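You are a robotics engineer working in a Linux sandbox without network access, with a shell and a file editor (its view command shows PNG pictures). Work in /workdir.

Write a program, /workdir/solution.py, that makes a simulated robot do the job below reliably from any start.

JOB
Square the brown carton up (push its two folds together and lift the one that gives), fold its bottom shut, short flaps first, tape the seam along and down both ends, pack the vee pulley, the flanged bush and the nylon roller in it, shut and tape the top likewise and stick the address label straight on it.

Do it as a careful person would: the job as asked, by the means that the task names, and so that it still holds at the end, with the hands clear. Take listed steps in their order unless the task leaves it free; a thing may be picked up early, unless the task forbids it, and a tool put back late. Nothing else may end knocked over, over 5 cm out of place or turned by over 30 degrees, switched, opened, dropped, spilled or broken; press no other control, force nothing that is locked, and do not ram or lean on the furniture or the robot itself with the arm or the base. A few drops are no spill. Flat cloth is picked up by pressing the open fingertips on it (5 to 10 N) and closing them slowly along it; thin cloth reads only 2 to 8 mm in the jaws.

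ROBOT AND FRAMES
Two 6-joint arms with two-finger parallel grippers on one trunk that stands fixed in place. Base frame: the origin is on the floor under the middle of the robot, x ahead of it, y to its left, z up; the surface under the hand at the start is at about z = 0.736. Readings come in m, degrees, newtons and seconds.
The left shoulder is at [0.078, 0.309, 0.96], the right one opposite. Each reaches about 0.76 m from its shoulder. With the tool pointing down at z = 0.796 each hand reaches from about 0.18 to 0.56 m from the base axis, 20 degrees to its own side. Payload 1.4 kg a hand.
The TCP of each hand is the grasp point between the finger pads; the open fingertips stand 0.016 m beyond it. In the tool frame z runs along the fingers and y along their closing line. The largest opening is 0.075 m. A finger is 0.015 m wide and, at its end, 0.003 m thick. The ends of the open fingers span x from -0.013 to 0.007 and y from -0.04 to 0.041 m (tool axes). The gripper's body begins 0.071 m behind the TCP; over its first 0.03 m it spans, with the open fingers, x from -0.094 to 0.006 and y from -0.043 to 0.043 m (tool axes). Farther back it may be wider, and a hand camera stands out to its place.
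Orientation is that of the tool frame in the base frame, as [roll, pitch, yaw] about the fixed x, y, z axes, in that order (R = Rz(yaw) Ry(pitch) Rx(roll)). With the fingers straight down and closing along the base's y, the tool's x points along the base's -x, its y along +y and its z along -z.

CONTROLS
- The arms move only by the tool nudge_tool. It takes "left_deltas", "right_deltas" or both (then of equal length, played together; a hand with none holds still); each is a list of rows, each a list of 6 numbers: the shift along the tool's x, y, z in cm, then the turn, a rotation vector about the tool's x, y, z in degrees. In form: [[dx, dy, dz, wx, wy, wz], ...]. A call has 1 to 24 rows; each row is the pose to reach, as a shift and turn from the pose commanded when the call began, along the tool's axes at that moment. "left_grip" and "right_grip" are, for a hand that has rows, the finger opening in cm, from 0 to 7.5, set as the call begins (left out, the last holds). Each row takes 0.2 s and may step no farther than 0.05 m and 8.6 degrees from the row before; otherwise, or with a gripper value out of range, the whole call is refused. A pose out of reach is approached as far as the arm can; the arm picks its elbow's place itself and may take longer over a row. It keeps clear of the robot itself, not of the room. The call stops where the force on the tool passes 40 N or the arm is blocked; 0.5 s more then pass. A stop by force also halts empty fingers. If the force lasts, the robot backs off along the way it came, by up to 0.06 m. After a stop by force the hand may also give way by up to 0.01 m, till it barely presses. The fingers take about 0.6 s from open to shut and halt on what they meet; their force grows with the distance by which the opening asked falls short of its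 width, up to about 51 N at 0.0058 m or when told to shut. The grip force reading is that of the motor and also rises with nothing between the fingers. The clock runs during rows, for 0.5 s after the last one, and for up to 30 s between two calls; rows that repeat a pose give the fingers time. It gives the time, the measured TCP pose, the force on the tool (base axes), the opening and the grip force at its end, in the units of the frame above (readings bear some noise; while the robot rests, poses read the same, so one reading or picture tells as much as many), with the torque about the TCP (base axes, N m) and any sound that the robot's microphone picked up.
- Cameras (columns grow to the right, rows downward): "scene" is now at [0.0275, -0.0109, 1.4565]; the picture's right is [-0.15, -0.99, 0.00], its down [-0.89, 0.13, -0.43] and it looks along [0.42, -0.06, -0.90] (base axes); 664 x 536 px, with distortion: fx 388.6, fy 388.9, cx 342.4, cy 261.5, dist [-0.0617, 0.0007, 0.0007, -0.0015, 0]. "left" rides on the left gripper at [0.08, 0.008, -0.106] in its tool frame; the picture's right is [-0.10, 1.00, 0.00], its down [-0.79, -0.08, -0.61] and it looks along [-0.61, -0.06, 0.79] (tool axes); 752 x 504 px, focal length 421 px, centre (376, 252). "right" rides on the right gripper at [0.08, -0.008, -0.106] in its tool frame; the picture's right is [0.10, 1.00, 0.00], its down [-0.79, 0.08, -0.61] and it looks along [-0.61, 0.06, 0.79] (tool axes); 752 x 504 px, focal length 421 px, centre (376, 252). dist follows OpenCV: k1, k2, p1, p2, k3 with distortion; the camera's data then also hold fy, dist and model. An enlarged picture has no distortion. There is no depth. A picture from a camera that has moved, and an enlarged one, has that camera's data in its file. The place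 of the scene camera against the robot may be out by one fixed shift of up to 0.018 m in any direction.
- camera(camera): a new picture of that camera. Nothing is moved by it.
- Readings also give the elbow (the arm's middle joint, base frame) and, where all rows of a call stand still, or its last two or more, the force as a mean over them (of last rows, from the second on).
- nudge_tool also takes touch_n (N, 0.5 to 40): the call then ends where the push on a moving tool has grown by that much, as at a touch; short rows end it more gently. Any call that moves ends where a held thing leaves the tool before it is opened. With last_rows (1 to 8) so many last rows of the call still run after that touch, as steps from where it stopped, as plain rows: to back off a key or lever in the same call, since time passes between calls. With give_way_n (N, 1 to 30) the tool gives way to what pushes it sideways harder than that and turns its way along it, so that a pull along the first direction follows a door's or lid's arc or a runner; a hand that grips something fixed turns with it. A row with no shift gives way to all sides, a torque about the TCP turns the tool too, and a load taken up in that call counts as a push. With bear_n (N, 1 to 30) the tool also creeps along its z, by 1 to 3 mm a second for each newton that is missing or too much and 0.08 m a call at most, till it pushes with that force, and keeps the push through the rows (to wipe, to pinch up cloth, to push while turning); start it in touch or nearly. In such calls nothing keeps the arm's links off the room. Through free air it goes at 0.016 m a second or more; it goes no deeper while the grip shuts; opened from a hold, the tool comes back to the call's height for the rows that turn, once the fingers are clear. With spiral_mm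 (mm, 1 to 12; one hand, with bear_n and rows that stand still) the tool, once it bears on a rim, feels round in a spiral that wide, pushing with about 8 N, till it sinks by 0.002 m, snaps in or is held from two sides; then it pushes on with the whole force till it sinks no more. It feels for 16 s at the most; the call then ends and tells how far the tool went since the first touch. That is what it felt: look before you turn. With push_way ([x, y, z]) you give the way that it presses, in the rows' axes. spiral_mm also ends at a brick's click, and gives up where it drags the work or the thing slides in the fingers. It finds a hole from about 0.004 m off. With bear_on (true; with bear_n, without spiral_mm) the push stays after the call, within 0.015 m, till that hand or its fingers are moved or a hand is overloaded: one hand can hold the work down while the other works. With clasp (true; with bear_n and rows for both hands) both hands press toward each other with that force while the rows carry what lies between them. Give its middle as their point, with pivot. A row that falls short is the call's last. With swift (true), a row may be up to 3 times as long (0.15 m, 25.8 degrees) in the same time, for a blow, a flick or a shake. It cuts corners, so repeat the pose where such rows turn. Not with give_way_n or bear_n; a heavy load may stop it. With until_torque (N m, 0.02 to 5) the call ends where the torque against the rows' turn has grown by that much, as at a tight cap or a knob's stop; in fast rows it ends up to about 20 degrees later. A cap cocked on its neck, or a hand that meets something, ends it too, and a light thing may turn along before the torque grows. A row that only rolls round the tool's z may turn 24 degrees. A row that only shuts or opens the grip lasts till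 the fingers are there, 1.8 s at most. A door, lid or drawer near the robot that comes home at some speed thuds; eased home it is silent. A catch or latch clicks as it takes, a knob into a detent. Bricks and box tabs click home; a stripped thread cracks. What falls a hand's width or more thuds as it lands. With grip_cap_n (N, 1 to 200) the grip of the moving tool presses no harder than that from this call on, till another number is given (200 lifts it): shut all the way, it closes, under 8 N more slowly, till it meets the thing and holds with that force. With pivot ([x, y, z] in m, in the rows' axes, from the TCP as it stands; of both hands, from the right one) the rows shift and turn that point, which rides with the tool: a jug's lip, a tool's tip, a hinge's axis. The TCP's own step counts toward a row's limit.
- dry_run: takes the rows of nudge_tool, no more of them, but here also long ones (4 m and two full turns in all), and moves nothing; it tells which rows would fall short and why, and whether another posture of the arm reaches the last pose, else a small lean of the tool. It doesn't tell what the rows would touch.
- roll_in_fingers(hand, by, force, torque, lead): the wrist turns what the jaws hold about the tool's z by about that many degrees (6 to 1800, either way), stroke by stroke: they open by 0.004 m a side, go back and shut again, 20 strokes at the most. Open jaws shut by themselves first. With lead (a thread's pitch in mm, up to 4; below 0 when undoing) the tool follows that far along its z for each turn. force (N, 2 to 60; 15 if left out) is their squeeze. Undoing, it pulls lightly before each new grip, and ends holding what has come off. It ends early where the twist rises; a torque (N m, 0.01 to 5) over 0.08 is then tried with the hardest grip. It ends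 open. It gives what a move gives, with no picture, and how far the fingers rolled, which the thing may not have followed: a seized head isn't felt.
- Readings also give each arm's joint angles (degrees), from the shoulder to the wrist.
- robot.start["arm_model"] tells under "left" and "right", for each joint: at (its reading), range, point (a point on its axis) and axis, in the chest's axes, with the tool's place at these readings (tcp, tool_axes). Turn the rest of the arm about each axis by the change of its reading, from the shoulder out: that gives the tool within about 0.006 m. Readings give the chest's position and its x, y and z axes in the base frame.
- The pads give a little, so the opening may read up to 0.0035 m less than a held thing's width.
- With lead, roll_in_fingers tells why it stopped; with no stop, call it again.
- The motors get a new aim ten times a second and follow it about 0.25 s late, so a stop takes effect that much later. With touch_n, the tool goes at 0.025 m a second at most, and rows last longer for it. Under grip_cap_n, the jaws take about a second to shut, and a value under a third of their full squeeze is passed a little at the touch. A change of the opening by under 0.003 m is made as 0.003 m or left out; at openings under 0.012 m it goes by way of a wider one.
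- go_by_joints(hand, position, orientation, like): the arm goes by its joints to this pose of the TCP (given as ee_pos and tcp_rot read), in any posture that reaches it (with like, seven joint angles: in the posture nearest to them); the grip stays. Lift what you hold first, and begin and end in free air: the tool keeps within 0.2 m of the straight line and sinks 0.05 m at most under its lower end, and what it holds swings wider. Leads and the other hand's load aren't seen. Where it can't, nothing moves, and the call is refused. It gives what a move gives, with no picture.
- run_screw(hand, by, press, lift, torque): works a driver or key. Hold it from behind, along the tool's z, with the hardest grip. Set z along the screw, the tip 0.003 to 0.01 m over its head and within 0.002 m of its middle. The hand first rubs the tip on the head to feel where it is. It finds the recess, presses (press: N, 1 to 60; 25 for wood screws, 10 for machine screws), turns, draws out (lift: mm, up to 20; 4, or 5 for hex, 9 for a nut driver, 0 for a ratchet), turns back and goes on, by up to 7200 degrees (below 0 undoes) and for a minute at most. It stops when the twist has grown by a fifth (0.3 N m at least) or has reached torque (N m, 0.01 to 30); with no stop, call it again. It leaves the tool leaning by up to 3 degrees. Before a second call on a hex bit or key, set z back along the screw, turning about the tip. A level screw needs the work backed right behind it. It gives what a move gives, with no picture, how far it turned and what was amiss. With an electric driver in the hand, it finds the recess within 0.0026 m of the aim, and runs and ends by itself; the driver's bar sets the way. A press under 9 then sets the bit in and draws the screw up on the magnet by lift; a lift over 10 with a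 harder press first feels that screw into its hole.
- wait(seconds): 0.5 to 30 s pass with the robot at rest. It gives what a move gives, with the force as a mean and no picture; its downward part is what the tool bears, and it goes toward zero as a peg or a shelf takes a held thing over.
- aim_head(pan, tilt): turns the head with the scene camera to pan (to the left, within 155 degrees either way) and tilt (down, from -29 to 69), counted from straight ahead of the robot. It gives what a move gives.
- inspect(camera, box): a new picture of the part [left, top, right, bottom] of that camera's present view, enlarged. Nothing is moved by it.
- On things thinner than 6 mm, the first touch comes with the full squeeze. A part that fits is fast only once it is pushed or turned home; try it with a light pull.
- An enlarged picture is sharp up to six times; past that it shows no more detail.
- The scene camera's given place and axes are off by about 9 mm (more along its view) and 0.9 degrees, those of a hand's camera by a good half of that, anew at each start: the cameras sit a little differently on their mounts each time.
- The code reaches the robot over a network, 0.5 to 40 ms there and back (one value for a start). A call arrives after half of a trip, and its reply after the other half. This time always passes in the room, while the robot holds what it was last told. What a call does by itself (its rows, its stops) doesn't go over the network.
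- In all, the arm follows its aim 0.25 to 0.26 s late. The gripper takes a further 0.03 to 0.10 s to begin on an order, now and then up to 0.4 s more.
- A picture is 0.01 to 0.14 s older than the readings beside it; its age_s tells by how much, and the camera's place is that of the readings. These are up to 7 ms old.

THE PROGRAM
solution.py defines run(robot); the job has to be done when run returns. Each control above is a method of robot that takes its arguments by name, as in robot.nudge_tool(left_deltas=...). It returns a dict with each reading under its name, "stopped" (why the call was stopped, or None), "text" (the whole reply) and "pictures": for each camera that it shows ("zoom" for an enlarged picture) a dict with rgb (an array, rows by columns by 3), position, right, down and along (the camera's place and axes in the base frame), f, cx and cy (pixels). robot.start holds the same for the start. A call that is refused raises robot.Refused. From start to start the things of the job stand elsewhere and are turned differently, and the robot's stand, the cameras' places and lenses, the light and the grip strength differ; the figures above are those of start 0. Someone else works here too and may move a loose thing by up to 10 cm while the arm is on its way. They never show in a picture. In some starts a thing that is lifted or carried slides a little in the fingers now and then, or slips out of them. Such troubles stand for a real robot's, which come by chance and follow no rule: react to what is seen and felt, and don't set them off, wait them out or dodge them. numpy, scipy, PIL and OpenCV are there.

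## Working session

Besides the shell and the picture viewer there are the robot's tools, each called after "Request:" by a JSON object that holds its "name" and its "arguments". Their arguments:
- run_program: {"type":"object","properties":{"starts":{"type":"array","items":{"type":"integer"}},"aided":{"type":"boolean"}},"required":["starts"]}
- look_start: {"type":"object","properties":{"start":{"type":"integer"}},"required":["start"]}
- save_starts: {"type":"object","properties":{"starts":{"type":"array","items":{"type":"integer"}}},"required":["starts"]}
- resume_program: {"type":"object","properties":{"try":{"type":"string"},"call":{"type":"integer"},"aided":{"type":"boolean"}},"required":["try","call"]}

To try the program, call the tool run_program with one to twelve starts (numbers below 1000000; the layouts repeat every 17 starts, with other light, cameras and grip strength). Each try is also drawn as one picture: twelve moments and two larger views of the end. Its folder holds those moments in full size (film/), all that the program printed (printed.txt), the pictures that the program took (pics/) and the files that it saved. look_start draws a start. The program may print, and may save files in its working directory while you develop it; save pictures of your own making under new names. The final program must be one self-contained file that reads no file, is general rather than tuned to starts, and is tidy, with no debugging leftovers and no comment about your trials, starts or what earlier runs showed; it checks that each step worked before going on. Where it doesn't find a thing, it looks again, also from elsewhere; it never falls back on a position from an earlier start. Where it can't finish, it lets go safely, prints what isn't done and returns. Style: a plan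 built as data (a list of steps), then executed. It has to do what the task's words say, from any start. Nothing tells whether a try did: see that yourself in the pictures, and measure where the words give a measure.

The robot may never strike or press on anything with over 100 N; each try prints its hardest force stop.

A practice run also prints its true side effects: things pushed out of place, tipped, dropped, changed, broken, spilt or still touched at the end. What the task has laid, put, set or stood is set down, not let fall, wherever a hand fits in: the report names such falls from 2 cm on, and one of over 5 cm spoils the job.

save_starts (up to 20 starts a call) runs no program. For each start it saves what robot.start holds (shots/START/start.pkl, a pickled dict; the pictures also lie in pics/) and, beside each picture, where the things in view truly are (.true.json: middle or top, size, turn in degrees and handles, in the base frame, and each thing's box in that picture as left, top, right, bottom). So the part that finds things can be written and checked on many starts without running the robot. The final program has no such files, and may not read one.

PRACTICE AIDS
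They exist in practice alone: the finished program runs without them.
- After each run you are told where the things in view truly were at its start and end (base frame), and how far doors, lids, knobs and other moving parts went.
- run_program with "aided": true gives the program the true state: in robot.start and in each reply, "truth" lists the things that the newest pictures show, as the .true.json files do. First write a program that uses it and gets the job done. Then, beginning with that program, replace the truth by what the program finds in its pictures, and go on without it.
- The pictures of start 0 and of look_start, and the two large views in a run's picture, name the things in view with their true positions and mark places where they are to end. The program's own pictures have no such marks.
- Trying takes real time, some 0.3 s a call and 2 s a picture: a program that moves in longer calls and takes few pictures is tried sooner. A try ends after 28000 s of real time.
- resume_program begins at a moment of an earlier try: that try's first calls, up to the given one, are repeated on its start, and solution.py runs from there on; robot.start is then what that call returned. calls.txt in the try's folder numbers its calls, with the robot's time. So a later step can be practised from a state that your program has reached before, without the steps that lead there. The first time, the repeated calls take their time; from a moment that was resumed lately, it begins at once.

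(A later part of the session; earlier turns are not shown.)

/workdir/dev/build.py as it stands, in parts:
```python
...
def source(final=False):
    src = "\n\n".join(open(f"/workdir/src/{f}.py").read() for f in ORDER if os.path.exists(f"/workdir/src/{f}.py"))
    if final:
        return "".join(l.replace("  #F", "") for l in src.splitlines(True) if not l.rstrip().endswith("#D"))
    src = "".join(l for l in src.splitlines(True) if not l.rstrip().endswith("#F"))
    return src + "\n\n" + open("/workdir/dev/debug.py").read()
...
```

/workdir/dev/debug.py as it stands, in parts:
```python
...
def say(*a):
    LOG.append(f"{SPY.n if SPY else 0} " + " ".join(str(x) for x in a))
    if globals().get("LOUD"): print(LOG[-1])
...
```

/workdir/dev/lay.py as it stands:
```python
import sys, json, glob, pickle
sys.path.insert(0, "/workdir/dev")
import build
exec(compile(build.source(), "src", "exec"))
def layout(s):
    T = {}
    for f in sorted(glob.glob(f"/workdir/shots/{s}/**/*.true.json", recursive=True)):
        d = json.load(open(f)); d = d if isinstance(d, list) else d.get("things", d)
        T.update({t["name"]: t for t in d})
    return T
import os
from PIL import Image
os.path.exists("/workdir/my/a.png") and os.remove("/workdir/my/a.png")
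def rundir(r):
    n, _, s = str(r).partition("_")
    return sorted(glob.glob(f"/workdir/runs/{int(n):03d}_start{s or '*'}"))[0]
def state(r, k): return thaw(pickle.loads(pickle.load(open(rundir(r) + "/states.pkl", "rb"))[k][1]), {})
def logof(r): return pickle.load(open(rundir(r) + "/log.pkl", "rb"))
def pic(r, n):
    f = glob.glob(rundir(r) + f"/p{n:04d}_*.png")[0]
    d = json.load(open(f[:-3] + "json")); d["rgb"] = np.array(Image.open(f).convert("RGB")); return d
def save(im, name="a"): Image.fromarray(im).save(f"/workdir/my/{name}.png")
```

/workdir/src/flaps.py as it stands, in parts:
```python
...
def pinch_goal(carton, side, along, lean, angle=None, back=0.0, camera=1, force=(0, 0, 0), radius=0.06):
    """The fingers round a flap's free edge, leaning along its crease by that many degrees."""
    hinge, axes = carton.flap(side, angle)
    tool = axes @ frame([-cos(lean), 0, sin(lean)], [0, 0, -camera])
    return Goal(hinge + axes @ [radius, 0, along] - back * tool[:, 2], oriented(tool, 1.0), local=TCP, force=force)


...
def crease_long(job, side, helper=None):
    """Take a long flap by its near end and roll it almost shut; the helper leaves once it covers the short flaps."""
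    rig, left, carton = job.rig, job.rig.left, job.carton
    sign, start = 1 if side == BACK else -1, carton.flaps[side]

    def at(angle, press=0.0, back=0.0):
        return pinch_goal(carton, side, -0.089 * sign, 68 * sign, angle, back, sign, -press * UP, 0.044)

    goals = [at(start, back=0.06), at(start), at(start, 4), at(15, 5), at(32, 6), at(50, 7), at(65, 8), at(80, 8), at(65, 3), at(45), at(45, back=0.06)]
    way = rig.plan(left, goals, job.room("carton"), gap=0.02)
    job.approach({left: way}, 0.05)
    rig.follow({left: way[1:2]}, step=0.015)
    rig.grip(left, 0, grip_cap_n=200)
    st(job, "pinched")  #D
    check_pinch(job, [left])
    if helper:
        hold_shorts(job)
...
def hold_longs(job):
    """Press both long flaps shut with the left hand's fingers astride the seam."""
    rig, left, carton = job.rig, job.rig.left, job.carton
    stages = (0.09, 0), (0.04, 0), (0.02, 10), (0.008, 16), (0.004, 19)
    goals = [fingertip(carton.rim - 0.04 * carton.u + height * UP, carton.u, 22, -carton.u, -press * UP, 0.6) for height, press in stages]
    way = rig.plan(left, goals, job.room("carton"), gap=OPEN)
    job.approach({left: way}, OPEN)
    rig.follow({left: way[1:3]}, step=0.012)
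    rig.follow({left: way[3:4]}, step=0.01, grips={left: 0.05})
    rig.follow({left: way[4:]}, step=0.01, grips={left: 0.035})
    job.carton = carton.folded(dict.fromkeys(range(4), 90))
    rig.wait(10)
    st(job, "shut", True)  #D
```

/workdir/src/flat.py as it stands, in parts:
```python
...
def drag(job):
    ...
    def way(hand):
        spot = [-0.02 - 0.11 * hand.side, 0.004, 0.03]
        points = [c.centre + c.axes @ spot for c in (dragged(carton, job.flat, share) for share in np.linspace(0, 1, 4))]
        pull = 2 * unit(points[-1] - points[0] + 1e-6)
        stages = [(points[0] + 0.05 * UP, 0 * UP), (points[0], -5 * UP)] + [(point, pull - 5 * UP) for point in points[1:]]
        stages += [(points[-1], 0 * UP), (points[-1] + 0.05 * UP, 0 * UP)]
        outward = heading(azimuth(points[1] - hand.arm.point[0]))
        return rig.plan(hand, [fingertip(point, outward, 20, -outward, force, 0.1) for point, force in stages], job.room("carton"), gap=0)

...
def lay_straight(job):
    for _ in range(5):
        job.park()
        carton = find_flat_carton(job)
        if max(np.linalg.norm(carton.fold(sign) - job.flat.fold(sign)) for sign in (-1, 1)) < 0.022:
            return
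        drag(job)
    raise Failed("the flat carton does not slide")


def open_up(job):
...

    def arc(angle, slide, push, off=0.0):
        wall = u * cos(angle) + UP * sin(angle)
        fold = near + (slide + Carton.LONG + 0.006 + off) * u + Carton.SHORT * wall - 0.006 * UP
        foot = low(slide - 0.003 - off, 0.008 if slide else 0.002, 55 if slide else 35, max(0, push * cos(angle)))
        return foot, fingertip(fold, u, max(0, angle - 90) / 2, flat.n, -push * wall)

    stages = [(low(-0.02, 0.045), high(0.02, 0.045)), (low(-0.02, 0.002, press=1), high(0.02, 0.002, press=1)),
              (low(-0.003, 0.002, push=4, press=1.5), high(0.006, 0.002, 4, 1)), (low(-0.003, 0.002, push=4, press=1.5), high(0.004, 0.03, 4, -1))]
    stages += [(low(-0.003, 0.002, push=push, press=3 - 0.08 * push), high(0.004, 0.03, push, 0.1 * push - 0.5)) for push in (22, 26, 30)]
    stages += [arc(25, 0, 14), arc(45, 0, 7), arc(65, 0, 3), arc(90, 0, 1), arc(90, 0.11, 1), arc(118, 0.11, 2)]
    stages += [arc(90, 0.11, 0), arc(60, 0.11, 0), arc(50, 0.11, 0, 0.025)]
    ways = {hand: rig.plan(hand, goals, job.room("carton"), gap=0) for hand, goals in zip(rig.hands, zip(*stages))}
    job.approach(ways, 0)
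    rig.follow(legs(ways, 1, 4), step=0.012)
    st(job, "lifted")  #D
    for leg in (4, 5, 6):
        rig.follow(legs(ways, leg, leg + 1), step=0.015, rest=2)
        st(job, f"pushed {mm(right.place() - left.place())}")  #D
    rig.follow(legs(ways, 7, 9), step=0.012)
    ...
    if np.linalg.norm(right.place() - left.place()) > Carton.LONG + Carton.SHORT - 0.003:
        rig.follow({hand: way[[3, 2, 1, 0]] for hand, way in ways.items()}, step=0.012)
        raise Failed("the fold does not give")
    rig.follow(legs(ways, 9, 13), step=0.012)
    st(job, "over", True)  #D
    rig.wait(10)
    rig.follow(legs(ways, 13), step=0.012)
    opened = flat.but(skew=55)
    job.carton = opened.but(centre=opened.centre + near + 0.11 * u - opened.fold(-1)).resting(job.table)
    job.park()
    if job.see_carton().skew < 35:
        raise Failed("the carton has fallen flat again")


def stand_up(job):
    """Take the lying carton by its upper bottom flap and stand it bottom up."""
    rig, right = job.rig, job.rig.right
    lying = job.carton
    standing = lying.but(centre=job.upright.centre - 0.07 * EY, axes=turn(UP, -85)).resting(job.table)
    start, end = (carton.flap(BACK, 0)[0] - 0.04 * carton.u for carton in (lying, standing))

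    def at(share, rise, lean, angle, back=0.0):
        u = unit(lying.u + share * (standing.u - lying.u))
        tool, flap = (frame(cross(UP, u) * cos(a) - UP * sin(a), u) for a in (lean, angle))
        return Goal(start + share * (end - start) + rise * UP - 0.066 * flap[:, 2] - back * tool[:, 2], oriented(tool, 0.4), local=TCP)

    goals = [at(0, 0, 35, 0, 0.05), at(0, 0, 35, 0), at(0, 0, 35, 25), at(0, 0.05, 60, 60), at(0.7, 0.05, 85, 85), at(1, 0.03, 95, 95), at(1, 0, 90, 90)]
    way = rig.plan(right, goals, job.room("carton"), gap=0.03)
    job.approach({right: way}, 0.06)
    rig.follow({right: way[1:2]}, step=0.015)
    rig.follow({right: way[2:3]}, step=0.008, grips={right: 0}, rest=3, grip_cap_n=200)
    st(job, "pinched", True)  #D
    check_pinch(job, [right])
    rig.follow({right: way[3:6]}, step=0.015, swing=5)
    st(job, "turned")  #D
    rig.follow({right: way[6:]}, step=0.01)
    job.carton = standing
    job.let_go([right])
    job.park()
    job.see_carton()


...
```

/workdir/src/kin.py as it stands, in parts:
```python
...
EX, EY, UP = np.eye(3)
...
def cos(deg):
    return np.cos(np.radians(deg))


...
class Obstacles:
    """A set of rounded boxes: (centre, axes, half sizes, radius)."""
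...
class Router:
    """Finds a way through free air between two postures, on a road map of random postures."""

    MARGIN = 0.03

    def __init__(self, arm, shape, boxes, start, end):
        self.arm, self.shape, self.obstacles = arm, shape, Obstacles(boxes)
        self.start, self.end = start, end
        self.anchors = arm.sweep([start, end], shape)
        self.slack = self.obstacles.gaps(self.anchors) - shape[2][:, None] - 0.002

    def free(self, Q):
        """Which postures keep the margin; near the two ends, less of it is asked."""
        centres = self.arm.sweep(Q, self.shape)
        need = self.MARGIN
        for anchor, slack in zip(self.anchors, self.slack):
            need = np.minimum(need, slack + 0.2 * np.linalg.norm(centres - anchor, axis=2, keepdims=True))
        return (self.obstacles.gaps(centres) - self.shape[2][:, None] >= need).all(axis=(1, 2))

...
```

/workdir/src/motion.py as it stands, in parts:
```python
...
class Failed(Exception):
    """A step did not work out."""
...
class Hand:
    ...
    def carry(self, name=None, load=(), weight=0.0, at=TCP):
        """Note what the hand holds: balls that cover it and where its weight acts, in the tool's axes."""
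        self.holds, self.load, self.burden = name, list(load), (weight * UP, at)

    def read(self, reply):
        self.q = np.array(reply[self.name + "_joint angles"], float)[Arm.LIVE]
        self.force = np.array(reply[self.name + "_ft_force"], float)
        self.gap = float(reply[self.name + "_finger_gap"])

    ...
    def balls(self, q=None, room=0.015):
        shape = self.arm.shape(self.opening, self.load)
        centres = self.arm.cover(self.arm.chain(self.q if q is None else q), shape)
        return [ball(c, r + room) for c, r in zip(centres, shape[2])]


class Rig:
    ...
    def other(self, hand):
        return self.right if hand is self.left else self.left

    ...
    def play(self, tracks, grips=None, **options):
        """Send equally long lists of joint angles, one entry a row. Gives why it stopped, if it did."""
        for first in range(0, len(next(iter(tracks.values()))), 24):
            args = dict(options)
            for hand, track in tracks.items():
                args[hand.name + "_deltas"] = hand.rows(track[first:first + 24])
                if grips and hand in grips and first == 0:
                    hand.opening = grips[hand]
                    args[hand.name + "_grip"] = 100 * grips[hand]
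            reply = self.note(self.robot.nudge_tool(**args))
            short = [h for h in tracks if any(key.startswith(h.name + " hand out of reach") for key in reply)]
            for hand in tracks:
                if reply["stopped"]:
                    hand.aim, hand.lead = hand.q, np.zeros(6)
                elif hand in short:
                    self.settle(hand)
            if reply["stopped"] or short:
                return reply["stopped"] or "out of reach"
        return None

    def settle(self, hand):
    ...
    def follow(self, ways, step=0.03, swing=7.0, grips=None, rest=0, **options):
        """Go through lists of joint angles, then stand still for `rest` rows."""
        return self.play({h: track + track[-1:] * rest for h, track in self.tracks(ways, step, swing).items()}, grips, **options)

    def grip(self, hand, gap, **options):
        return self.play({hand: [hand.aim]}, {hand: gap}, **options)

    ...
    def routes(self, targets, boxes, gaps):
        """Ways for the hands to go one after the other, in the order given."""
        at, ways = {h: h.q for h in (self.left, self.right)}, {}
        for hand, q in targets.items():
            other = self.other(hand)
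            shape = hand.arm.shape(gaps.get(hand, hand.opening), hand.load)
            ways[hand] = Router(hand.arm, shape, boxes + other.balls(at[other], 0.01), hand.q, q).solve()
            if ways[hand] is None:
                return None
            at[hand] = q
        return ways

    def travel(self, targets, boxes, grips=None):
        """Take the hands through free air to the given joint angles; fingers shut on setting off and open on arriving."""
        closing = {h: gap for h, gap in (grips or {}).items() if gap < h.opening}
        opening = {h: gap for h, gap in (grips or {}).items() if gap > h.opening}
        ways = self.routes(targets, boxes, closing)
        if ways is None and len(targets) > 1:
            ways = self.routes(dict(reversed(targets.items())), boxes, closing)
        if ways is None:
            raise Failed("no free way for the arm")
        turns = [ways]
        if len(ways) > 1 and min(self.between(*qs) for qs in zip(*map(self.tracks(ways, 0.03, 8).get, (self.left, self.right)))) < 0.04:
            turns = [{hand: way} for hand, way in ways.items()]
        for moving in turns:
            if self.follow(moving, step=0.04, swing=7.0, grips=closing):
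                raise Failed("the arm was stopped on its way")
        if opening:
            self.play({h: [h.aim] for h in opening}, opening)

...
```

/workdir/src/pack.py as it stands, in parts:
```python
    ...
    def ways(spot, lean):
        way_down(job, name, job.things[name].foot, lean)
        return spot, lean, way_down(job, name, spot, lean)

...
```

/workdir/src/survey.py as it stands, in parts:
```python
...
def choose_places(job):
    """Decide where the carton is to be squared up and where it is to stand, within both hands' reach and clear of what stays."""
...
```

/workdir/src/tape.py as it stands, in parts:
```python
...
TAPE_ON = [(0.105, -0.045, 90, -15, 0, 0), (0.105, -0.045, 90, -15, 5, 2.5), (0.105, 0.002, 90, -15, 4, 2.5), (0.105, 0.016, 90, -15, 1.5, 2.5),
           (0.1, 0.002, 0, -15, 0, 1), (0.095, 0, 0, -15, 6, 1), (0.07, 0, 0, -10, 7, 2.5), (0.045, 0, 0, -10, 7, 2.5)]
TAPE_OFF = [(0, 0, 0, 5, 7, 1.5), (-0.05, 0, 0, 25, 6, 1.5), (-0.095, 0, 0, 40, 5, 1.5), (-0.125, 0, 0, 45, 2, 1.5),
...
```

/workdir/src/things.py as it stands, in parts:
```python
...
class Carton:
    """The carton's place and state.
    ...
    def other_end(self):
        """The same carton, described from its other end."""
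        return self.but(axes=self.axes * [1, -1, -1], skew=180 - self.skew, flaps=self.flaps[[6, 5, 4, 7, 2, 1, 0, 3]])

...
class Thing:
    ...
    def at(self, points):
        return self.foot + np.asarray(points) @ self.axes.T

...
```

```bash
cd /workdir && cat > dev/dry_extra.py <<'EOF'
_b = begin
def begin(robot):
    robot, job, k = _b(robot)
    if k == 2:
        for h in job.rig.hands: h.carry()
        job.gun_home = job.things["gun"]; choose_places(job)
    return robot, job, k
EOF
dev/dry.py 54_1:2 54_2:2 54_3:2
```

```text
Could not open the top wide: no free way for the arm.
54_1:2 sim 448 cpu 6 places [ 0.43  -0.22   0.755] [ 0.418 -0.097  0.872] az=-43 nz=0 th=90 [0 0 0 0] | #2 | #3 | #4 | plan right in stand_up: miss 0 depth -46 off 17 | #5 | plan left in pinch_shorts: miss 1 depth -96 off 46 | plan left in carry: miss 0 depth -100 off 36 | #6 | #7 | ARMS CLOSE 16 ['let_go', 'fold_shorts', 'run'] | #8 | plan right in hold_shorts: miss 0 depth -111 off 21 | #9 | ARMS CLOSE 12 ['follow', 'roll', 'tape_seam'] | plan left in hold_aside: miss 0 depth -8 off 16 | #10 | plan left in tip_over: miss 0 depth -29 off 25 | plan right in tip_over: miss 0 depth -18 off 22 | #11 | plan right in pinch_shorts: miss 1 depth -112 off 59 | plan left in push_short: miss 0 depth -30 off 31 | FAILED no free way for the arm <- spread_flap push_short approach travel
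Could not open the top wide: no free way for the arm.
54_2:2 sim 431 cpu 5 places [ 0.45  -0.17   0.749] [ 0.438 -0.078  0.865] az=-40 nz=0 th=90 [0 0 0 0] | #2 | #3 | #4 | plan right in stand_up: miss 0 depth -57 off 17 | #5 | plan left in pinch_shorts: miss 1 depth -90 off 55 | ARMS CLOSE 24 ['travel', 'approach', 'pinch_shorts'] | plan left in carry: miss 1 depth -94 off 44 | #6 | #7 | ARMS CLOSE 17 ['let_go', 'fold_shorts', 'run'] | #8 | plan right in hold_shorts: miss 0 depth -97 off 19 | #9 | ARMS CLOSE 13 ['follow', 'roll', 'tape_seam'] | plan left in hold_aside: miss 0 depth -8 off 15 | #10 | plan left in tip_over: miss 0 depth -25 off 24 | plan right in tip_over: miss 0 depth -47 off 18 | #11 | plan right in pinch_shorts: miss 1 depth -102 off 53 | plan left in push_short: miss 0 depth -29 off 31 | FAILED no free way for the arm <- spread_flap push_short approach travel
Could not open the top wide: no free way for the arm.
54_3:2 sim 421 cpu 5 places [ 0.43  -0.22   0.741] [ 0.411 -0.104  0.857] az=-44 nz=0 th=90 [0 0 0 0] | #2 | #3 | #4 | plan right in stand_up: miss 0 depth -44 off 14 | #5 | plan left in pinch_shorts: miss 1 depth -90 off 48 | plan left in carry: miss 0 depth -94 off 37 | #6 | plan right in take_gun: miss 0 depth -28 off 14 | #7 | ARMS CLOSE 17 ['let_go', 'fold_shorts', 'run'] | #8 | plan right in hold_shorts: miss 0 depth -111 off 15 | #9 | ARMS CLOSE 15 ['follow', 'roll', 'tape_seam'] | plan left in hold_aside: miss 0 depth -8 off 14 | #10 | plan left in tip_over: miss 0 depth -8 off 24 | plan right in tip_over: miss 0 depth -9 off 26 | #11 | plan right in pinch_shorts: miss 1 depth -105 off 58 | plan left in push_short: miss 0 depth -26 off 31 | FAILED no free way for the arm <- spread_flap push_short approach travel
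```

```bash
cd /workdir && sed -i 's/axes=self.axes \* \[1, -1, -1\], skew=180 - self.skew, flaps=self.flaps\[\[6, 5, 4, 7, 2, 1, 0, 3\]\]/axes=self.axes * [-1, 1, -1], skew=180 - self.skew, flaps=self.flaps[[4, 7, 6, 5, 0, 3, 2, 1]]/' src/things.py && sed -i 's/centre=job.upright.centre - 0.07 \* EY, axes=turn(UP, -85)/centre=job.upright.centre - 0.02 * EY, axes=turn(UP, -8) @ job.upright.axes/' src/flat.py && sed -i 's/(0.045, 0, 0, -10, 7, 2.5)/(0.05, 0, 0, -12, 7, 2.5)/' src/tape.py && sed -i 's/carton.rim - 0.04 \* carton.u + height \* UP, carton.u, 22/carton.rim - 0.045 * carton.u + height * UP, carton.u, 24/' src/flaps.py && dev/dry.py 54_1:2 54_2:2 54_3:2
```

```text
Could not fold the top's long flaps: no free way for the arm.
54_1:2 sim 595 cpu 7 places [ 0.43  -0.22   0.755] [ 0.418 -0.097  0.872] az=-43 nz=0 th=90 [0 0 0 0] | #2 | #3 | #4 | plan right in stand_up: miss 0 depth -46 off 17 | #5 | plan left in pinch_shorts: miss 0 depth -118 off 17 | #6 | #7 | ARMS CLOSE 16 ['let_go', 'fold_shorts', 'run'] | #8 | plan right in hold_shorts: miss 0 depth -111 off 21 | #9 | plan left in hold_aside: miss 0 depth -8 off 16 | #10 | plan left in tip_over: miss 0 depth -29 off 25 | plan right in tip_over: miss 0 depth -18 off 22 | #11 | #12 | plan left in pack: miss 3 depth 3 off 0 | #13 | #14 | #15 | ARMS CLOSE 19 ['let_go', 'fold_shorts', 'run'] | #16 | FAILED no free way for the arm <- fold_longs crease_long approach travel
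Could not fold the top's long flaps: no free way for the arm.
54_2:2 sim 617 cpu 7 places [ 0.45  -0.17   0.749] [ 0.438 -0.078  0.865] az=-40 nz=0 th=90 [0 0 0 0] | #2 | #3 | #4 | plan right in stand_up: miss 0 depth -57 off 17 | #5 | plan left in pinch_shorts: miss 0 depth -114 off 18 | #6 | #7 | ARMS CLOSE 17 ['let_go', 'fold_shorts', 'run'] | #8 | plan right in hold_shorts: miss 0 depth -97 off 19 | #9 | plan left in hold_aside: miss 0 depth -8 off 15 | #10 | plan left in tip_over: miss 0 depth -25 off 24 | plan right in tip_over: miss 0 depth -47 off 18 | #11 | #12 | plan left in pack: miss 3 depth 3 off 0 | #13 | #14 | #15 | ARMS CLOSE 19 ['let_go', 'fold_shorts', 'run'] | #16 | FAILED no free way for the arm <- fold_longs crease_long park travel
Could not fold the top's long flaps: no free way for the arm.
54_3:2 sim 573 cpu 7 places [ 0.43  -0.22   0.741] [ 0.411 -0.104  0.857] az=-44 nz=0 th=90 [0 0 0 0] | #2 | #3 | #4 | plan right in stand_up: miss 0 depth -44 off 14 | #5 | plan left in pinch_shorts: miss 0 depth -112 off 16 | #6 | plan right in take_gun: miss 0 depth -28 off 14 | #7 | ARMS CLOSE 17 ['let_go', 'fold_shorts', 'run'] | #8 | plan right in hold_shorts: miss 0 depth -111 off 15 | #9 | plan left in hold_aside: miss 0 depth -8 off 14 | #10 | plan left in tip_over: miss 0 depth -8 off 24 | plan right in tip_over: miss 0 depth -9 off 26 | #11 | #12 | plan left in pack: miss 3 depth 3 off 0 | #13 | #14 | #15 | ARMS CLOSE 20 ['let_go', 'fold_shorts', 'run'] | #16 | FAILED no free way for the arm <- fold_longs crease_long approach travel
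```

```bash
cd /workdir && cat >> dev/dry_extra.py <<'EOF'
_s = Router.solve
def solve(self):
    r = _s(self)
    if r is None:
        for q, sl in zip((self.start, self.end), self.slack):
            i = np.argsort(sl.min(axis=1))[:6]; print("router", q.round(), [(int(b), int(sl[b].argmin()), int(1000 * sl[b].min())) for b in i])
    return r
Router.solve = solve
EOF
dev/dry.py 54_1:2 54_2:2 | grep router; dev/build.py PICS=1 UNTIL=7
```

```text
router [-25. -10. 100.  60.  90.   0.] [(39, 1, 138), (28, 1, 191), (40, 1, 197), (1, 2, 217), (15, 3, 219), (0, 2, 219)]
router [ 66.   2. 149. -39. 105.   8.] [(28, 1, 4), (29, 1, 17), (0, 7, 28), (1, 7, 35), (30, 1, 37), (2, 7, 38)]
router [ 39.  15. 157. -67.  74.  41.] [(28, 1, 14), (0, 7, 26), (1, 7, 26), (2, 7, 36), (3, 7, 36), (4, 7, 40)]
router [-25. -10. 100.  60.  90.   0.] [(39, 1, 137), (28, 1, 192), (40, 1, 197), (0, 2, 221), (1, 2, 221), (2, 1, 225)]
router [ 39.  15. 157. -67.  74.  41.] [(28, 1, 14), (0, 7, 26), (1, 7, 26), (2, 7, 36), (3, 7, 36), (4, 7, 40)]
router [-25. -10. 100.  60.  90.   0.] [(39, 1, 137), (28, 1, 192), (40, 1, 197), (0, 2, 221), (1, 2, 221), (2, 1, 225)]
```

Request:
{"name": "run_program", "arguments": {"starts": [1], "aided": true}}

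```text
start 1: the program ran to its end; ended at 266 s after 168 calls; force stops 0; side effects: none; picture: runs/055_start1/film.png
truly, at the start (base frame, m): brown carton middle [0.49, -0.159, 0.75], turned -65.0 degrees; vee pulley middle [0.414, 0.057, 0.762], turned 175.0 degrees; brown carton inside top [0.452, -0.177, 0.827], turned -65.0 degrees; flanged bush middle [0.535, 0.022, 0.763], turned -169.0 degrees; nylon roller middle [0.341, -0.032, 0.764], turned 177.0 degrees; address label middle [0.506, 0.164, 0.823], turned -95.0 degrees; brown carton left bottom flap middle [0.403, -0.167, 0.756], turned to 0.0 degrees (shut 90.0, open 0.0); brown carton front bottom flap middle [0.412, -0.196, 0.75], turned to 0.0 degrees (shut 90.0, open 0.0); label feeder middle [0.539, 0.161, 0.786], turned -95.0 degrees; brown carton left wall middle [0.477, -0.132, 0.756], turned to 2.0 degrees (shut 90.0, open 0.0); brown carton back bottom flap middle [0.476, -0.331, 0.759], turned to 0.0 degrees (shut 90.0, open 0.0); brown carton left top flap middle [0.552, -0.097, 0.756], turned to 0.0 degrees (shut 90.0, open 0.0); brown carton front top flap middle [0.568, -0.122, 0.75], turned to 0.0 degrees (shut 90.0, open 0.0); brown carton back wall middle [0.554, -0.295, 0.759], turned to 178.0 degrees (shut 90.0, open 0.0); brown carton back top flap middle [0.632, -0.258, 0.759], turned to 0.0 degrees (shut 90.0, open 0.0)
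truly, at the end (base frame, m): brown carton middle [0.437, -0.15, 0.75], turned -85.0 degrees; brown carton inside top [0.395, -0.154, 0.827], turned -85.0 degrees; flanged bush middle [0.45, 0.297, 0.763], turned -138.0 degrees; address label middle [0.506, 0.164, 0.823], turned -95.0 degrees; brown carton back bottom flap middle [0.365, -0.308, 0.759], turned to 0.5 degrees (shut 90.0, open 0.0); brown carton left wall middle [0.434, -0.12, 0.756], turned to 2.0 degrees (shut 90.0, open 0.0); brown carton left bottom flap middle [0.352, -0.128, 0.756], turned to 0.0 degrees (shut 90.0, open 0.0); brown carton back wall middle [0.451, -0.3, 0.759], turned to 178.0 degrees (shut 90.0, open 0.0); brown carton front bottom flap middle [0.351, -0.158, 0.75], turned to 0.0 degrees (shut 90.0, open 0.0); brown carton left top flap middle [0.516, -0.113, 0.756], turned to 0.0 degrees (shut 90.0, open 0.0); brown carton front top flap middle [0.523, -0.142, 0.75], turned to 0.0 degrees (shut 90.0, open 0.0); brown carton back top flap middle [0.537, -0.292, 0.759], turned to 0.0 degrees (shut 90.0, open 0.0); label feeder middle [0.539, 0.161, 0.786], turned -95.0 degrees; red tape gun middle [0.502, -0.59, 0.777], turned -2.0 degrees; leaflet middle [0.822, -0.235, 0.881], turned -93.0 degrees
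truly, parts that move: brown carton left bottom flap turns from 90 (shut) to 0 (open) degrees: 0 at the start, 0 to 0 on the way, 0 at the end; brown carton front bottom flap turns from 90 (shut) to 0 (open) degrees: 0 at the start, 0 to 0 on the way, 0 at the end; brown carton left wall turns from 90 (shut) to 0 (open) degrees: 2 at the start, 2 to 2 on the way, 2 at the end; brown carton back bottom flap turns from 90 (shut) to 0 (open) degrees: 0 at the start, 0 to 0.5 on the way, 0.5 at the end; brown carton left top flap turns from 90 (shut) to 0 (open) degrees: 0 at the start, 0 to 0 on the way, 0 at the end; brown carton front top flap turns from 90 (shut) to 0 (open) degrees: 0 at the start, 0 to 0 on the way, 0 at the end; brown carton back wall turns from 90 (shut) to 0 (open) degrees: 178 at the start, 178 to 178 on the way, 178 at the end; brown carton back top flap turns from 90 (shut) to 0 (open) degrees: 0 at the start, 0 to 0 on the way, 0 at the end
Could not square the carton up: the flat carton does not slide.
```

```bash
cd /workdir && cat > dev/say.sh <<'EOF'
#!/bin/bash
# say.sh RUN[_START] FROMSTEP [TOSTEP]
n=${1%%_*}; s=${1#*_}; [ "$s" = "$1" ] && s='*'
f=$(ls /workdir/runs/$(printf %03d $n)_start$s/say.txt | head -1)
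awk -v a=${2:-0} -v b=${3:-99} '$2=="=="{k=$3} k>=a && k<=b' $f | sed -e 's/  */ /g; s/\[ /[/g; s/ s=1.00//'
EOF
chmod +x dev/say.sh; dev/say.sh 55 2
```

```text
94 == 2 make room for the carton t=132
97 see vee pulley a=0.94 [0.416 0.059 0.748] 0 err [2 2] 0.0
99 gap 0.053
102 vee pulley [0.352, 0.296, 0.762] tilt 0 None
103 vee pulley [0.352, 0.296, 0.762] tilt 0 None
106 see vee pulley a=0.90 [0.358 0.3 0.748] 0 err [6 4] -0.0
110 see nylon roller a=0.98 [0.344 -0.029 0.748] 0 err [3 3] 0.0
112 gap 0.043
115 nylon roller [0.352, 0.197, 0.765] tilt 1 [-456 12 -25]
116 nylon roller [0.352, 0.197, 0.764] tilt 0 [-456 11 -25]
119 see nylon roller a=0.96 [0.356 0.201 0.748] 0 err [4 4] -0.0
119 plan left in facing: miss 1 depth -3 off 3
119 plan left in facing: miss 1 depth -3 off 3
123 see flanged bush a=0.89 [0.54 0.022 0.748] 0 err [5 0] -0.0
123 plan left in facing: miss 1 depth -3 off 3
125 gap 0.0315
128 flanged bush [0.45, 0.298, 0.764] tilt 2 None
129 flanged bush [0.45, 0.297, 0.763] tilt 0 None
132 see flanged bush a=0.92 [0.458 0.299 0.748] 0 err [8 2] -0.0
132 == 3 square the carton up t=184
137 see carton a=0.96 s=0.99 [0.525 -0.228 0.754] az=-66 nz=90 th=4 [0 0 0 0]
145 see carton a=0.96 s=0.99 [0.457 -0.229 0.754] az=-83 nz=90 th=4 [0 0 0 0] err [3 -1 0] -1.1 th 2 fl [0 0 0 0]
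152 see carton a=0.96 s=0.99 [0.448 -0.227 0.754] az=-85 nz=90 th=4 [0 0 0 0] err [2 -1 0] -0.9 th 2 fl [0 0 0 0]
159 see carton a=0.96 s=0.99 [0.447 -0.227 0.754] az=-85 nz=90 th=4 [0 0 0 0] err [3 -2 0] -1.0 th 2 fl [0 0 0 0]
166 see carton a=0.96 s=0.99 [0.447 -0.226 0.754] az=-85 nz=90 th=4 [0 0 0 0] err [3 -1 0] -0.9 th 2 fl [0 0 0 0]
168 FAILED the flat carton does not slide <- open_up lay_straight
```

```bash
cd /workdir && cat > dev/ed.py <<'EOF'
def rep(f, *pairs):
    p = f if "/" in f else f"/workdir/src/{f}.py"; s = open(p).read()
    for a, b in zip(pairs[::2], pairs[1::2]):
        assert s.count(a) == 1, (f, s.count(a), a)
        s = s.replace(a, b)
    open(p, "w").write(s)
def cut(f, start, end, new):
    p = f"/workdir/src/{f}.py"; s = open(p).read(); a = s.index(start); b = s.index(end, a) if end else len(s)
    open(p, "w").write(s[:a] + new + s[b:])
EOF
python3 - <<'EOF'
exec(open('/workdir/dev/ed.py').read())
rep('flat','pull = 2 * unit','pull = 3.5 * unit','(points[0], -5 * UP)] + [(point, pull - 5 * UP)','(points[0], -4 * UP)] + [(point, pull - 4 * UP)','< 0.022:','< 0.03:')
rep('flaps','''        return pinch_goal(carton, side, -0.089 * sign, 68 * sign, angle, back, sign, -press * UP, 0.044)''','''        return pinch_goal(carton, side, -0.089 * sign, 68 * sign, angle, back, sign, -press * UP, 0.044 + back)''','at(start, back=0.06)','at(start, back=0.04)','at(45, back=0.06)','at(45, back=0.04)')
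rep('kin','''    MARGIN = 0.03

    def __init__(self, arm, shape, boxes, start, end):
        self.arm, self.shape, self.obstacles = arm, shape, Obstacles(boxes)
        self.start, self.end = start, end''','''    def __init__(self, arm, shape, boxes, start, end, margin):
        self.arm, self.shape, self.obstacles = arm, shape, Obstacles(boxes)
        self.start, self.end, self.margin = start, end, margin''','need = self.MARGIN','need = self.margin')
rep('motion','''            ways[hand] = Router(hand.arm, shape, boxes + other.balls(at[other], 0.01), hand.q, q).solve()
''','''            routers = (Router(hand.arm, shape, boxes + other.balls(at[other], 0.01), hand.q, q, margin) for margin in (0.03, 0.012))
            ways[hand] = next(filter(None, map(Router.solve, routers)), None)
''')
EOF
dev/dry.py 54_1:2 54_2:2 54_3:2 | sed 's/.*#15/#15/'; dev/build.py PICS=1 UNTIL=10 55:3
```

```text
#15 | ARMS CLOSE 19 ['let_go', 'fold_shorts', 'run'] | #16 | plan left in crease_long: miss 0 depth -7 off 14 | #17 | #18 | #19 | #20
#15 | ARMS CLOSE 19 ['let_go', 'fold_shorts', 'run'] | #16 | plan left in crease_long: miss 0 depth -6 off 12 | #17 | #18 | plan left in take_label: miss 3 depth -1 off 32 | #19 | #20
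#15 | ARMS CLOSE 20 ['let_go', 'fold_shorts', 'run'] | #16 | plan left in crease_long: miss 0 depth -6 off 17 | #17 | #18 | #19 | plan right in lay_gun: miss 0 depth -28 off 14 | #20
resume 055_start1 call 132
```

Request:
{"name": "resume_program", "arguments": {"try": "055_start1", "call": 132, "aided": true}}

```text
start 1: the program ran to its end; ended at 247 s after 26 calls; force stops 1, the hardest at 40 N; side effects: none; picture: runs/056_start1/film.png
truly, at the start (base frame, m): brown carton middle [0.49, -0.159, 0.75], turned -65.0 degrees; vee pulley middle [0.414, 0.057, 0.762], turned 175.0 degrees; brown carton inside top [0.452, -0.177, 0.827], turned -65.0 degrees; flanged bush middle [0.535, 0.022, 0.763], turned -169.0 degrees; nylon roller middle [0.341, -0.032, 0.764], turned 177.0 degrees; address label middle [0.506, 0.164, 0.823], turned -95.0 degrees; brown carton left bottom flap middle [0.403, -0.167, 0.756], turned to 0.0 degrees (shut 90.0, open 0.0); brown carton front bottom flap middle [0.412, -0.196, 0.75], turned to 0.0 degrees (shut 90.0, open 0.0); label feeder middle [0.539, 0.161, 0.786], turned -95.0 degrees; brown carton left wall middle [0.477, -0.132, 0.756], turned to 2.0 degrees (shut 90.0, open 0.0); brown carton back bottom flap middle [0.476, -0.331, 0.759], turned to 0.0 degrees (shut 90.0, open 0.0); brown carton left top flap middle [0.552, -0.097, 0.756], turned to 0.0 degrees (shut 90.0, open 0.0); brown carton front top flap middle [0.568, -0.122, 0.75], turned to 0.0 degrees (shut 90.0, open 0.0); brown carton back wall middle [0.554, -0.295, 0.759], turned to 178.0 degrees (shut 90.0, open 0.0); brown carton back top flap middle [0.632, -0.258, 0.759], turned to 0.0 degrees (shut 90.0, open 0.0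)
truly, at the end (base frame, m): brown carton middle [0.444, -0.249, 0.75], turned -86.0 degrees; vee pulley middle [0.352, 0.296, 0.762], turned -150.0 degrees; brown carton inside top [0.402, -0.252, 0.827], turned -86.0 degrees; flanged bush middle [0.45, 0.297, 0.763], turned -138.0 degrees; nylon roller middle [0.352, 0.197, 0.764], turned -153.0 degrees; address label middle [0.506, 0.164, 0.823], turned -95.0 degrees; brown carton back bottom flap middle [0.367, -0.385, 0.828], turned to -0.0 degrees (shut 90.0, open 0.0); brown carton right bottom flap middle [0.374, -0.425, 0.787], turned to -0.0 degrees (shut 90.0, open 0.0); brown carton back wall middle [0.453, -0.379, 0.828], turned to 150.5 degrees (shut 90.0, open 0.0); top nut middle [0.449, 0.536, 0.755], turned 88.0 degrees; die spring middle [0.553, 0.493, 0.773], turned -92.0 degrees; red tape gun middle [0.502, -0.59, 0.777], turned -2.0 degrees; brown carton back top flap middle [0.539, -0.373, 0.828], turned to -0.0 degrees (shut 90.0, open 0.0); strip guide middle [0.428, 0.692, 0.754], turned -86.0 degrees; backing plate middle [0.546, 0.614, 0.758], turned -95.0 degrees; brown carton front bottom flap middle [0.358, -0.255, 0.75], turned to 0.1 degrees (shut 90.0, open 0.0)
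truly, parts that move: brown carton left bottom flap turns from 90 (shut) to 0 (open) degrees: 0 at the start, 0 to 0 on the way, -0 at the end; brown carton front bottom flap turns from 90 (shut) to 0 (open) degrees: 0 at the start, 0 to 0.1 on the way, 0.1 at the end; brown carton left wall turns from 90 (shut) to 0 (open) degrees: 2 at the start, 2 to 78.4 on the way, 29.5 at the end; brown carton back bottom flap turns from 90 (shut) to 0 (open) degrees: 0 at the start, 0 to 0 on the way, -0 at the end; brown carton left top flap turns from 90 (shut) to 0 (open) degrees: 0 at the start, 0 to 0 on the way, -0 at the end; brown carton front top flap turns from 90 (shut) to 0 (open) degrees: 0 at the start, 0 to 0.1 on the way, 0.1 at the end; brown carton back wall turns from 90 (shut) to 0 (open) degrees: 178 at the start, 101.6 to 178 on the way, 150.5 at the end; brown carton back top flap turns from 90 (shut) to 0 (open) degrees: 0 at the start, 0 to 0 on the way, -0 at the end
Could not square the carton up: the carton has fallen flat again.
```

```bash
cd /workdir && dev/say.sh 56 3
```

```text
132 == 3 square the carton up t=184
137 see carton a=0.95 s=0.99 [0.525 -0.228 0.754] az=-66 nz=90 th=4 [0 0 0 0]
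145 see carton a=0.96 s=0.99 [0.439 -0.225 0.754] az=-86 nz=90 th=4 [0 0 0 0]
147 lifted [0.436 -0.226 0.768] az=-86 nz=90 th=2 [0 0 0 0] gaps 0 0 lag [12 3 0] [-23 4 0]
148 pushed [24 -352 19] [0.436 -0.226 0.768] az=-86 nz=90 th=2 [0 0 0 0] gaps 0 0 lag [88 67 3] [-112 10 22]
149 pushed [23 -348 18] [0.436 -0.225 0.768] az=-86 nz=90 th=12 [0 0 0 0] gaps 0 0 lag [103 85 8] [-129 15 27]
150 pushed [23 -345 17] [0.436 -0.225 0.768] az=-86 nz=90 th=12 [0 0 0 0] gaps 0 0 lag [117 103 14] [-147 20 32]
151 45 [25 -332 90] [0.437 -0.206 0.8 ] az=-85 nz=90 th=39 [0 0 0 0] gaps 0 0 lag [22 15 -3] [-34 -4 4]
152 ! nudge_tool stopped=stopped in row 18 (left hand): the force on the tool passed its limit at 40 N (the reading {}
152 over [0.446 -0.232 0.826] az=-89 nz=90 th=78 [0 0 0 0] gaps 0 0 lag [0 0 0] [0 0 0]
158 see carton a=0.86 s=0.98 [0.452 -0.315 0.788] az=-87 nz=90 th=31 [0 0 0 0] err [4 -1 -1] -1.1 th 2 fl [0 0 0 0]
158 FAILED the carton has fallen flat again <- open_up
```

```bash
cd /workdir && python3 - <<'EOF'
exec(open('/workdir/dev/ed.py').read())
rep('flat','''    def arc(angle, slide, push, off=0.0):''','''    def arc(angle, push, lean=35, off=0.0):''','(slide + Carton.LONG + 0.006 + off)','(Carton.LONG + 0.006 + off)',
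'low(slide - 0.003 - off, 0.008 if slide else 0.002, 55 if slide else 35, max(0, push * cos(angle)))','low(-0.003 - off, np.interp(lean, [35, 55], [0.002, 0.012]), lean, max(0, push * cos(angle)))',
'''[arc(25, 0, 14), arc(45, 0, 7), arc(65, 0, 3), arc(90, 0, 1), arc(90, 0.11, 1), arc(118, 0.11, 2)]
    stages += [arc(90, 0.11, 0), arc(60, 0.11, 0), arc(50, 0.11, 0, 0.025)]''','''[arc(25, 14), arc(45, 7), arc(65, 3, 45), arc(90, 2, 55), arc(105, 2, 55), arc(120, 2, 55)]
    stages += [arc(90, 0, 55), arc(60, 0, 55), arc(50, 0, 55, 0.025)]''','near + 0.11 * u - opened','near - opened')
rep('motion','''one entry a row. Gives why it stopped, if it did."""''','''one entry a row."""''','''                return reply["stopped"] or "out of reach"
        return None
''','''                raise Failed("an arm was stopped" if reply["stopped"] else "an arm fell short")
''','''            if self.follow(moving, step=0.04, swing=7.0, grips=closing):
                raise Failed("the arm was stopped on its way")''','''            self.follow(moving, step=0.04, swing=7.0, grips=closing)''','        return self.play({h: track +','        self.play({h: track +','        return self.play({hand: [hand.aim]}','        self.play({hand: [hand.aim]}')
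EOF
dev/dry.py 54_1:2 54_2:2 54_3:2 | sed 's/#6.*//'; dev/build.py PICS=1 UNTIL=10 55:3
```

```text
54_1:2 sim 836 cpu 8 places [ 0.43  -0.22   0.755] [ 0.418 -0.097  0.872] az=-43 nz=0 th=90 [0 0 0 0] | #2 | #3 | #4 | plan right in stand_up: miss 0 depth -36 off 17 | #5 | plan left in pinch_shorts: miss 0 depth -118 off 17 | 
54_2:2 sim 820 cpu 7 places [ 0.45  -0.17   0.749] [ 0.438 -0.078  0.865] az=-40 nz=0 th=90 [0 0 0 0] | #2 | #3 | #4 | plan right in stand_up: miss 0 depth -48 off 17 | #5 | plan left in pinch_shorts: miss 0 depth -114 off 18 | 
router [21. 58. 94. -0. 41. 36.] [(0, 0, 5), (1, 0, 8), (23, 28, 9), (2, 0, 11), (6, 0, 15), (3, 0, 15)]
router [-25. -10. 100.  60.  90.   0.] [(39, 1, 137), (28, 1, 191), (40, 1, 197), (0, 1, 223), (1, 1, 224), (29, 1, 226)]
54_3:2 sim 811 cpu 8 places [ 0.43  -0.22   0.741] [ 0.411 -0.104  0.857] az=-44 nz=0 th=90 [0 0 0 0] | #2 | #3 | #4 | plan right in stand_up: miss 0 depth -29 off 12 | #5 | plan left in pinch_shorts: miss 0 depth -112 off 16 | 
resume 055_start1 call 132
```

Request:
{"name": "resume_program", "arguments": {"try": "055_start1", "call": 132, "aided": true}}

```text
start 1: the program ran to its end; ended at 387 s after 86 calls; force stops 0; side effects: pk carton left is still touched; pk carton left bottom is still touched; pk carton right bottom is still touched; picture: runs/057_start1/film.png
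truly, at the start (base frame, m): brown carton middle [0.49, -0.159, 0.75], turned -65.0 degrees; vee pulley middle [0.414, 0.057, 0.762], turned 175.0 degrees; brown carton inside top [0.452, -0.177, 0.827], turned -65.0 degrees; flanged bush middle [0.535, 0.022, 0.763], turned -169.0 degrees; nylon roller middle [0.341, -0.032, 0.764], turned 177.0 degrees; address label middle [0.506, 0.164, 0.823], turned -95.0 degrees; brown carton left bottom flap middle [0.403, -0.167, 0.756], turned to 0.0 degrees (shut 90.0, open 0.0); brown carton front bottom flap middle [0.412, -0.196, 0.75], turned to 0.0 degrees (shut 90.0, open 0.0); label feeder middle [0.539, 0.161, 0.786], turned -95.0 degrees; brown carton left wall middle [0.477, -0.132, 0.756], turned to 2.0 degrees (shut 90.0, open 0.0); brown carton back bottom flap middle [0.476, -0.331, 0.759], turned to 0.0 degrees (shut 90.0, open 0.0); brown carton left top flap middle [0.552, -0.097, 0.756], turned to 0.0 degrees (shut 90.0, open 0.0); brown carton front top flap middle [0.568, -0.122, 0.75], turned to 0.0 degrees (shut 90.0, open 0.0); brown carton back wall middle [0.554, -0.295, 0.759], turned to 178.0 degrees (shut 90.0, open 0.0); brown carton back top flap middle [0.632, -0.258, 0.759], turned to 0.0 degrees (shut 90.0, open 0.0)
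truly, at the end (base frame, m): brown carton middle [0.344, -0.157, 0.872], turned -44.0 degrees; brown carton inside top [0.397, -0.102, 0.914], turned -44.0 degrees; flanged bush middle [0.45, 0.297, 0.763], turned -138.0 degrees; nylon roller middle [0.352, 0.197, 0.764], turned -153.0 degrees; address label middle [0.506, 0.164, 0.823], turned -95.0 degrees; brown carton left bottom flap middle [0.333, -0.041, 0.881], turned to 156.9 degrees (shut 90.0, open 0.0); brown carton left wall middle [0.322, -0.03, 0.872], turned to 87.6 degrees (shut 90.0, open 0.0); brown carton right bottom flap middle [0.454, -0.154, 0.896], turned to 121.9 degrees (shut 90.0, open 0.0); brown carton right wall middle [0.477, -0.177, 0.872], turned to 87.6 degrees (shut 90.0, open 0.0); brown carton left top flap middle [0.322, -0.03, 0.79], turned to -0.9 degrees (shut 90.0, open 0.0); brown carton back wall middle [0.455, -0.05, 0.872], turned to 92.4 degrees (shut 90.0, open 0.0); brown carton right top flap middle [0.476, -0.177, 0.79], turned to 1.2 degrees (shut 90.0, open 0.0); brown carton front bottom flap middle [0.344, -0.158, 0.958], turned to -0.7 degrees (shut 90.0, open 0.0); brown carton back bottom flap middle [0.457, -0.048, 0.958], turned to -4.9 degrees (shut 90.0, open 0.0); brown carton back top flap middle [0.454, -0.05, 0.786], turned to 0.4 degrees (shut 90.0, open 0.0); brown carton front top flap middle [0.345, -0.157, 0.786], turned to 1.0 degrees (shut 90.0, open 0.0)
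truly, parts that move: brown carton left bottom flap turns from 90 (shut) to 0 (open) degrees: 0 at the start, -7.1 to 156.9 on the way, 156.9 at the end; brown carton front bottom flap turns from 90 (shut) to 0 (open) degrees: 0 at the start, -0.7 to 1.2 on the way, -0.7 at the end; brown carton left wall turns from 90 (shut) to 0 (open) degrees: 2 at the start, 2 to 135 on the way, 87.6 at the end; brown carton back bottom flap turns from 90 (shut) to 0 (open) degrees: 0 at the start, -17.6 to 2.8 on the way, -4.9 at the end; brown carton left top flap turns from 90 (shut) to 0 (open) degrees: 0 at the start, -4.2 to 1.4 on the way, -0.9 at the end; brown carton front top flap turns from 90 (shut) to 0 (open) degrees: 0 at the start, 0 to 10.4 on the way, 1 at the end; brown carton back wall turns from 90 (shut) to 0 (open) degrees: 178 at the start, 45 to 178 on the way, 92.4 at the end; brown carton back top flap turns from 90 (shut) to 0 (open) degrees: 0 at the start, -0.6 to 3.6 on the way, 0.4 at the end
Could not fold the bottom's short flaps: an arm was stopped.
```

```bash
cd /workdir && dev/say.sh 57 3 | tail -n +7
```

```text
156 pushed [27 -347 20] [0.439 -0.22 0.77 ] az=-85 nz=90 th=13 [0 0 0 0] gaps 0 0 lag [105 85 6] [-127 13 26]
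157 pushed [26 -344 20] [0.439 -0.22 0.771] az=-85 nz=90 th=14 [0 0 0 0] gaps 0 0 lag [118 103 13] [-144 17 31]
158 45 [28 -332 88] [0.44 -0.204 0.8 ] az=-85 nz=90 th=39 [0 0 0 0] gaps 0 0 lag [22 15 -4] [-35 -3 3]
159 over [0.433 -0.11 0.821] az=-85 nz=90 th=117 [0 0 0 0] gaps 0 0 lag [4 9 -1] [-8 -6 -2]
166 see carton a=0.94 s=0.99 [0.441 -0.174 0.818] az=-85 nz=90 th=67 [0 0 0 0] err [3 0 -2] -0.3 th 0 fl [0 0 0 0]
166 == 4 stand it bottom up t=266
166 plan right in stand_up: miss 0 depth -46 off 18
170 pinched [0.422 -0.147 0.825] az=-87 nz=74 th=37 [1 0 -18 0] gaps 0 3 lag [1 2 2] [2 -6 5]
172 turned [0.447 -0.081 0.895] az=-51 nz=19 th=51 [1 0 -4 0] gaps 0 3 lag [1 2 2] [1 -9 0]
179 see carton a=0.84 s=0.96 [0.481 -0.054 0.871] az=-50 nz=0 th=59 [0 0 0 0]
179 == 5 set it square t=291
179 plan left in pinch_shorts: miss 0 depth -116 off 19
184 pinched [0.472 -0.057 0.872] az=-47 nz=0 th=64 [1 1 -4 -1] gaps 3 3 lag [6 2 1] [-6 1 -1]
185 over [0.405 -0.102 0.883] az=-76 nz=4 th=135 [-1 3 -4 -7] gaps 3 3 lag [9 3 7] [-3 1 4]
193 see carton a=0.71 s=0.96 [0.404 -0.106 0.871] az=-46 nz=0 th=91 [0 0 0 0]
193 == 6 lay the tape gun ready t=337
195 see gun a=0.83 s=0.97 [0.506 -0.593 0.748] -3 err [4 -3] -0.8
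199 gun taken gap 21.8 roller [229 -424 -122]
206 see gun a=0.78 s=0.97 [0.491 -0.56 0.748] 37 err [3 0] -0.5
206 == 7 fold the bottom's short flaps t=356
212 pushed [0.396 -0.1 0.872] az=-45 nz=0 th=91 [-1 -1 -4 147] gaps 75 3 lag [-21 0 -4] [1 -1 0]
213 clamped [0.398 -0.104 0.872] az=-44 nz=0 th=90 [-1 0 -4 156] gaps 24 3 lag [3 -1 -5] [-1 -1 0]
218 ! nudge_tool stopped=stopped in row 23 (left hand): the held thing left the tool; the commanded pose is now the {}
218 FAILED an arm was stopped <- fold_shorts tuck_short push_short follow play
```

```bash
cd /workdir && python3 - <<'EOF'
exec(open('/workdir/dev/lay.py').read())
print([r['stopped'] for n,_,_,r in logof(57) if r['stopped']])
EOF
dev/tile.py 57 3 0.7 f 170-171 179 193 214
```

```text
['stopped in row 23 (left hand): the held thing left the tool; the commanded pose is now the measured one']
/workdir/runs/057_start1 4 (1392, 750)
```

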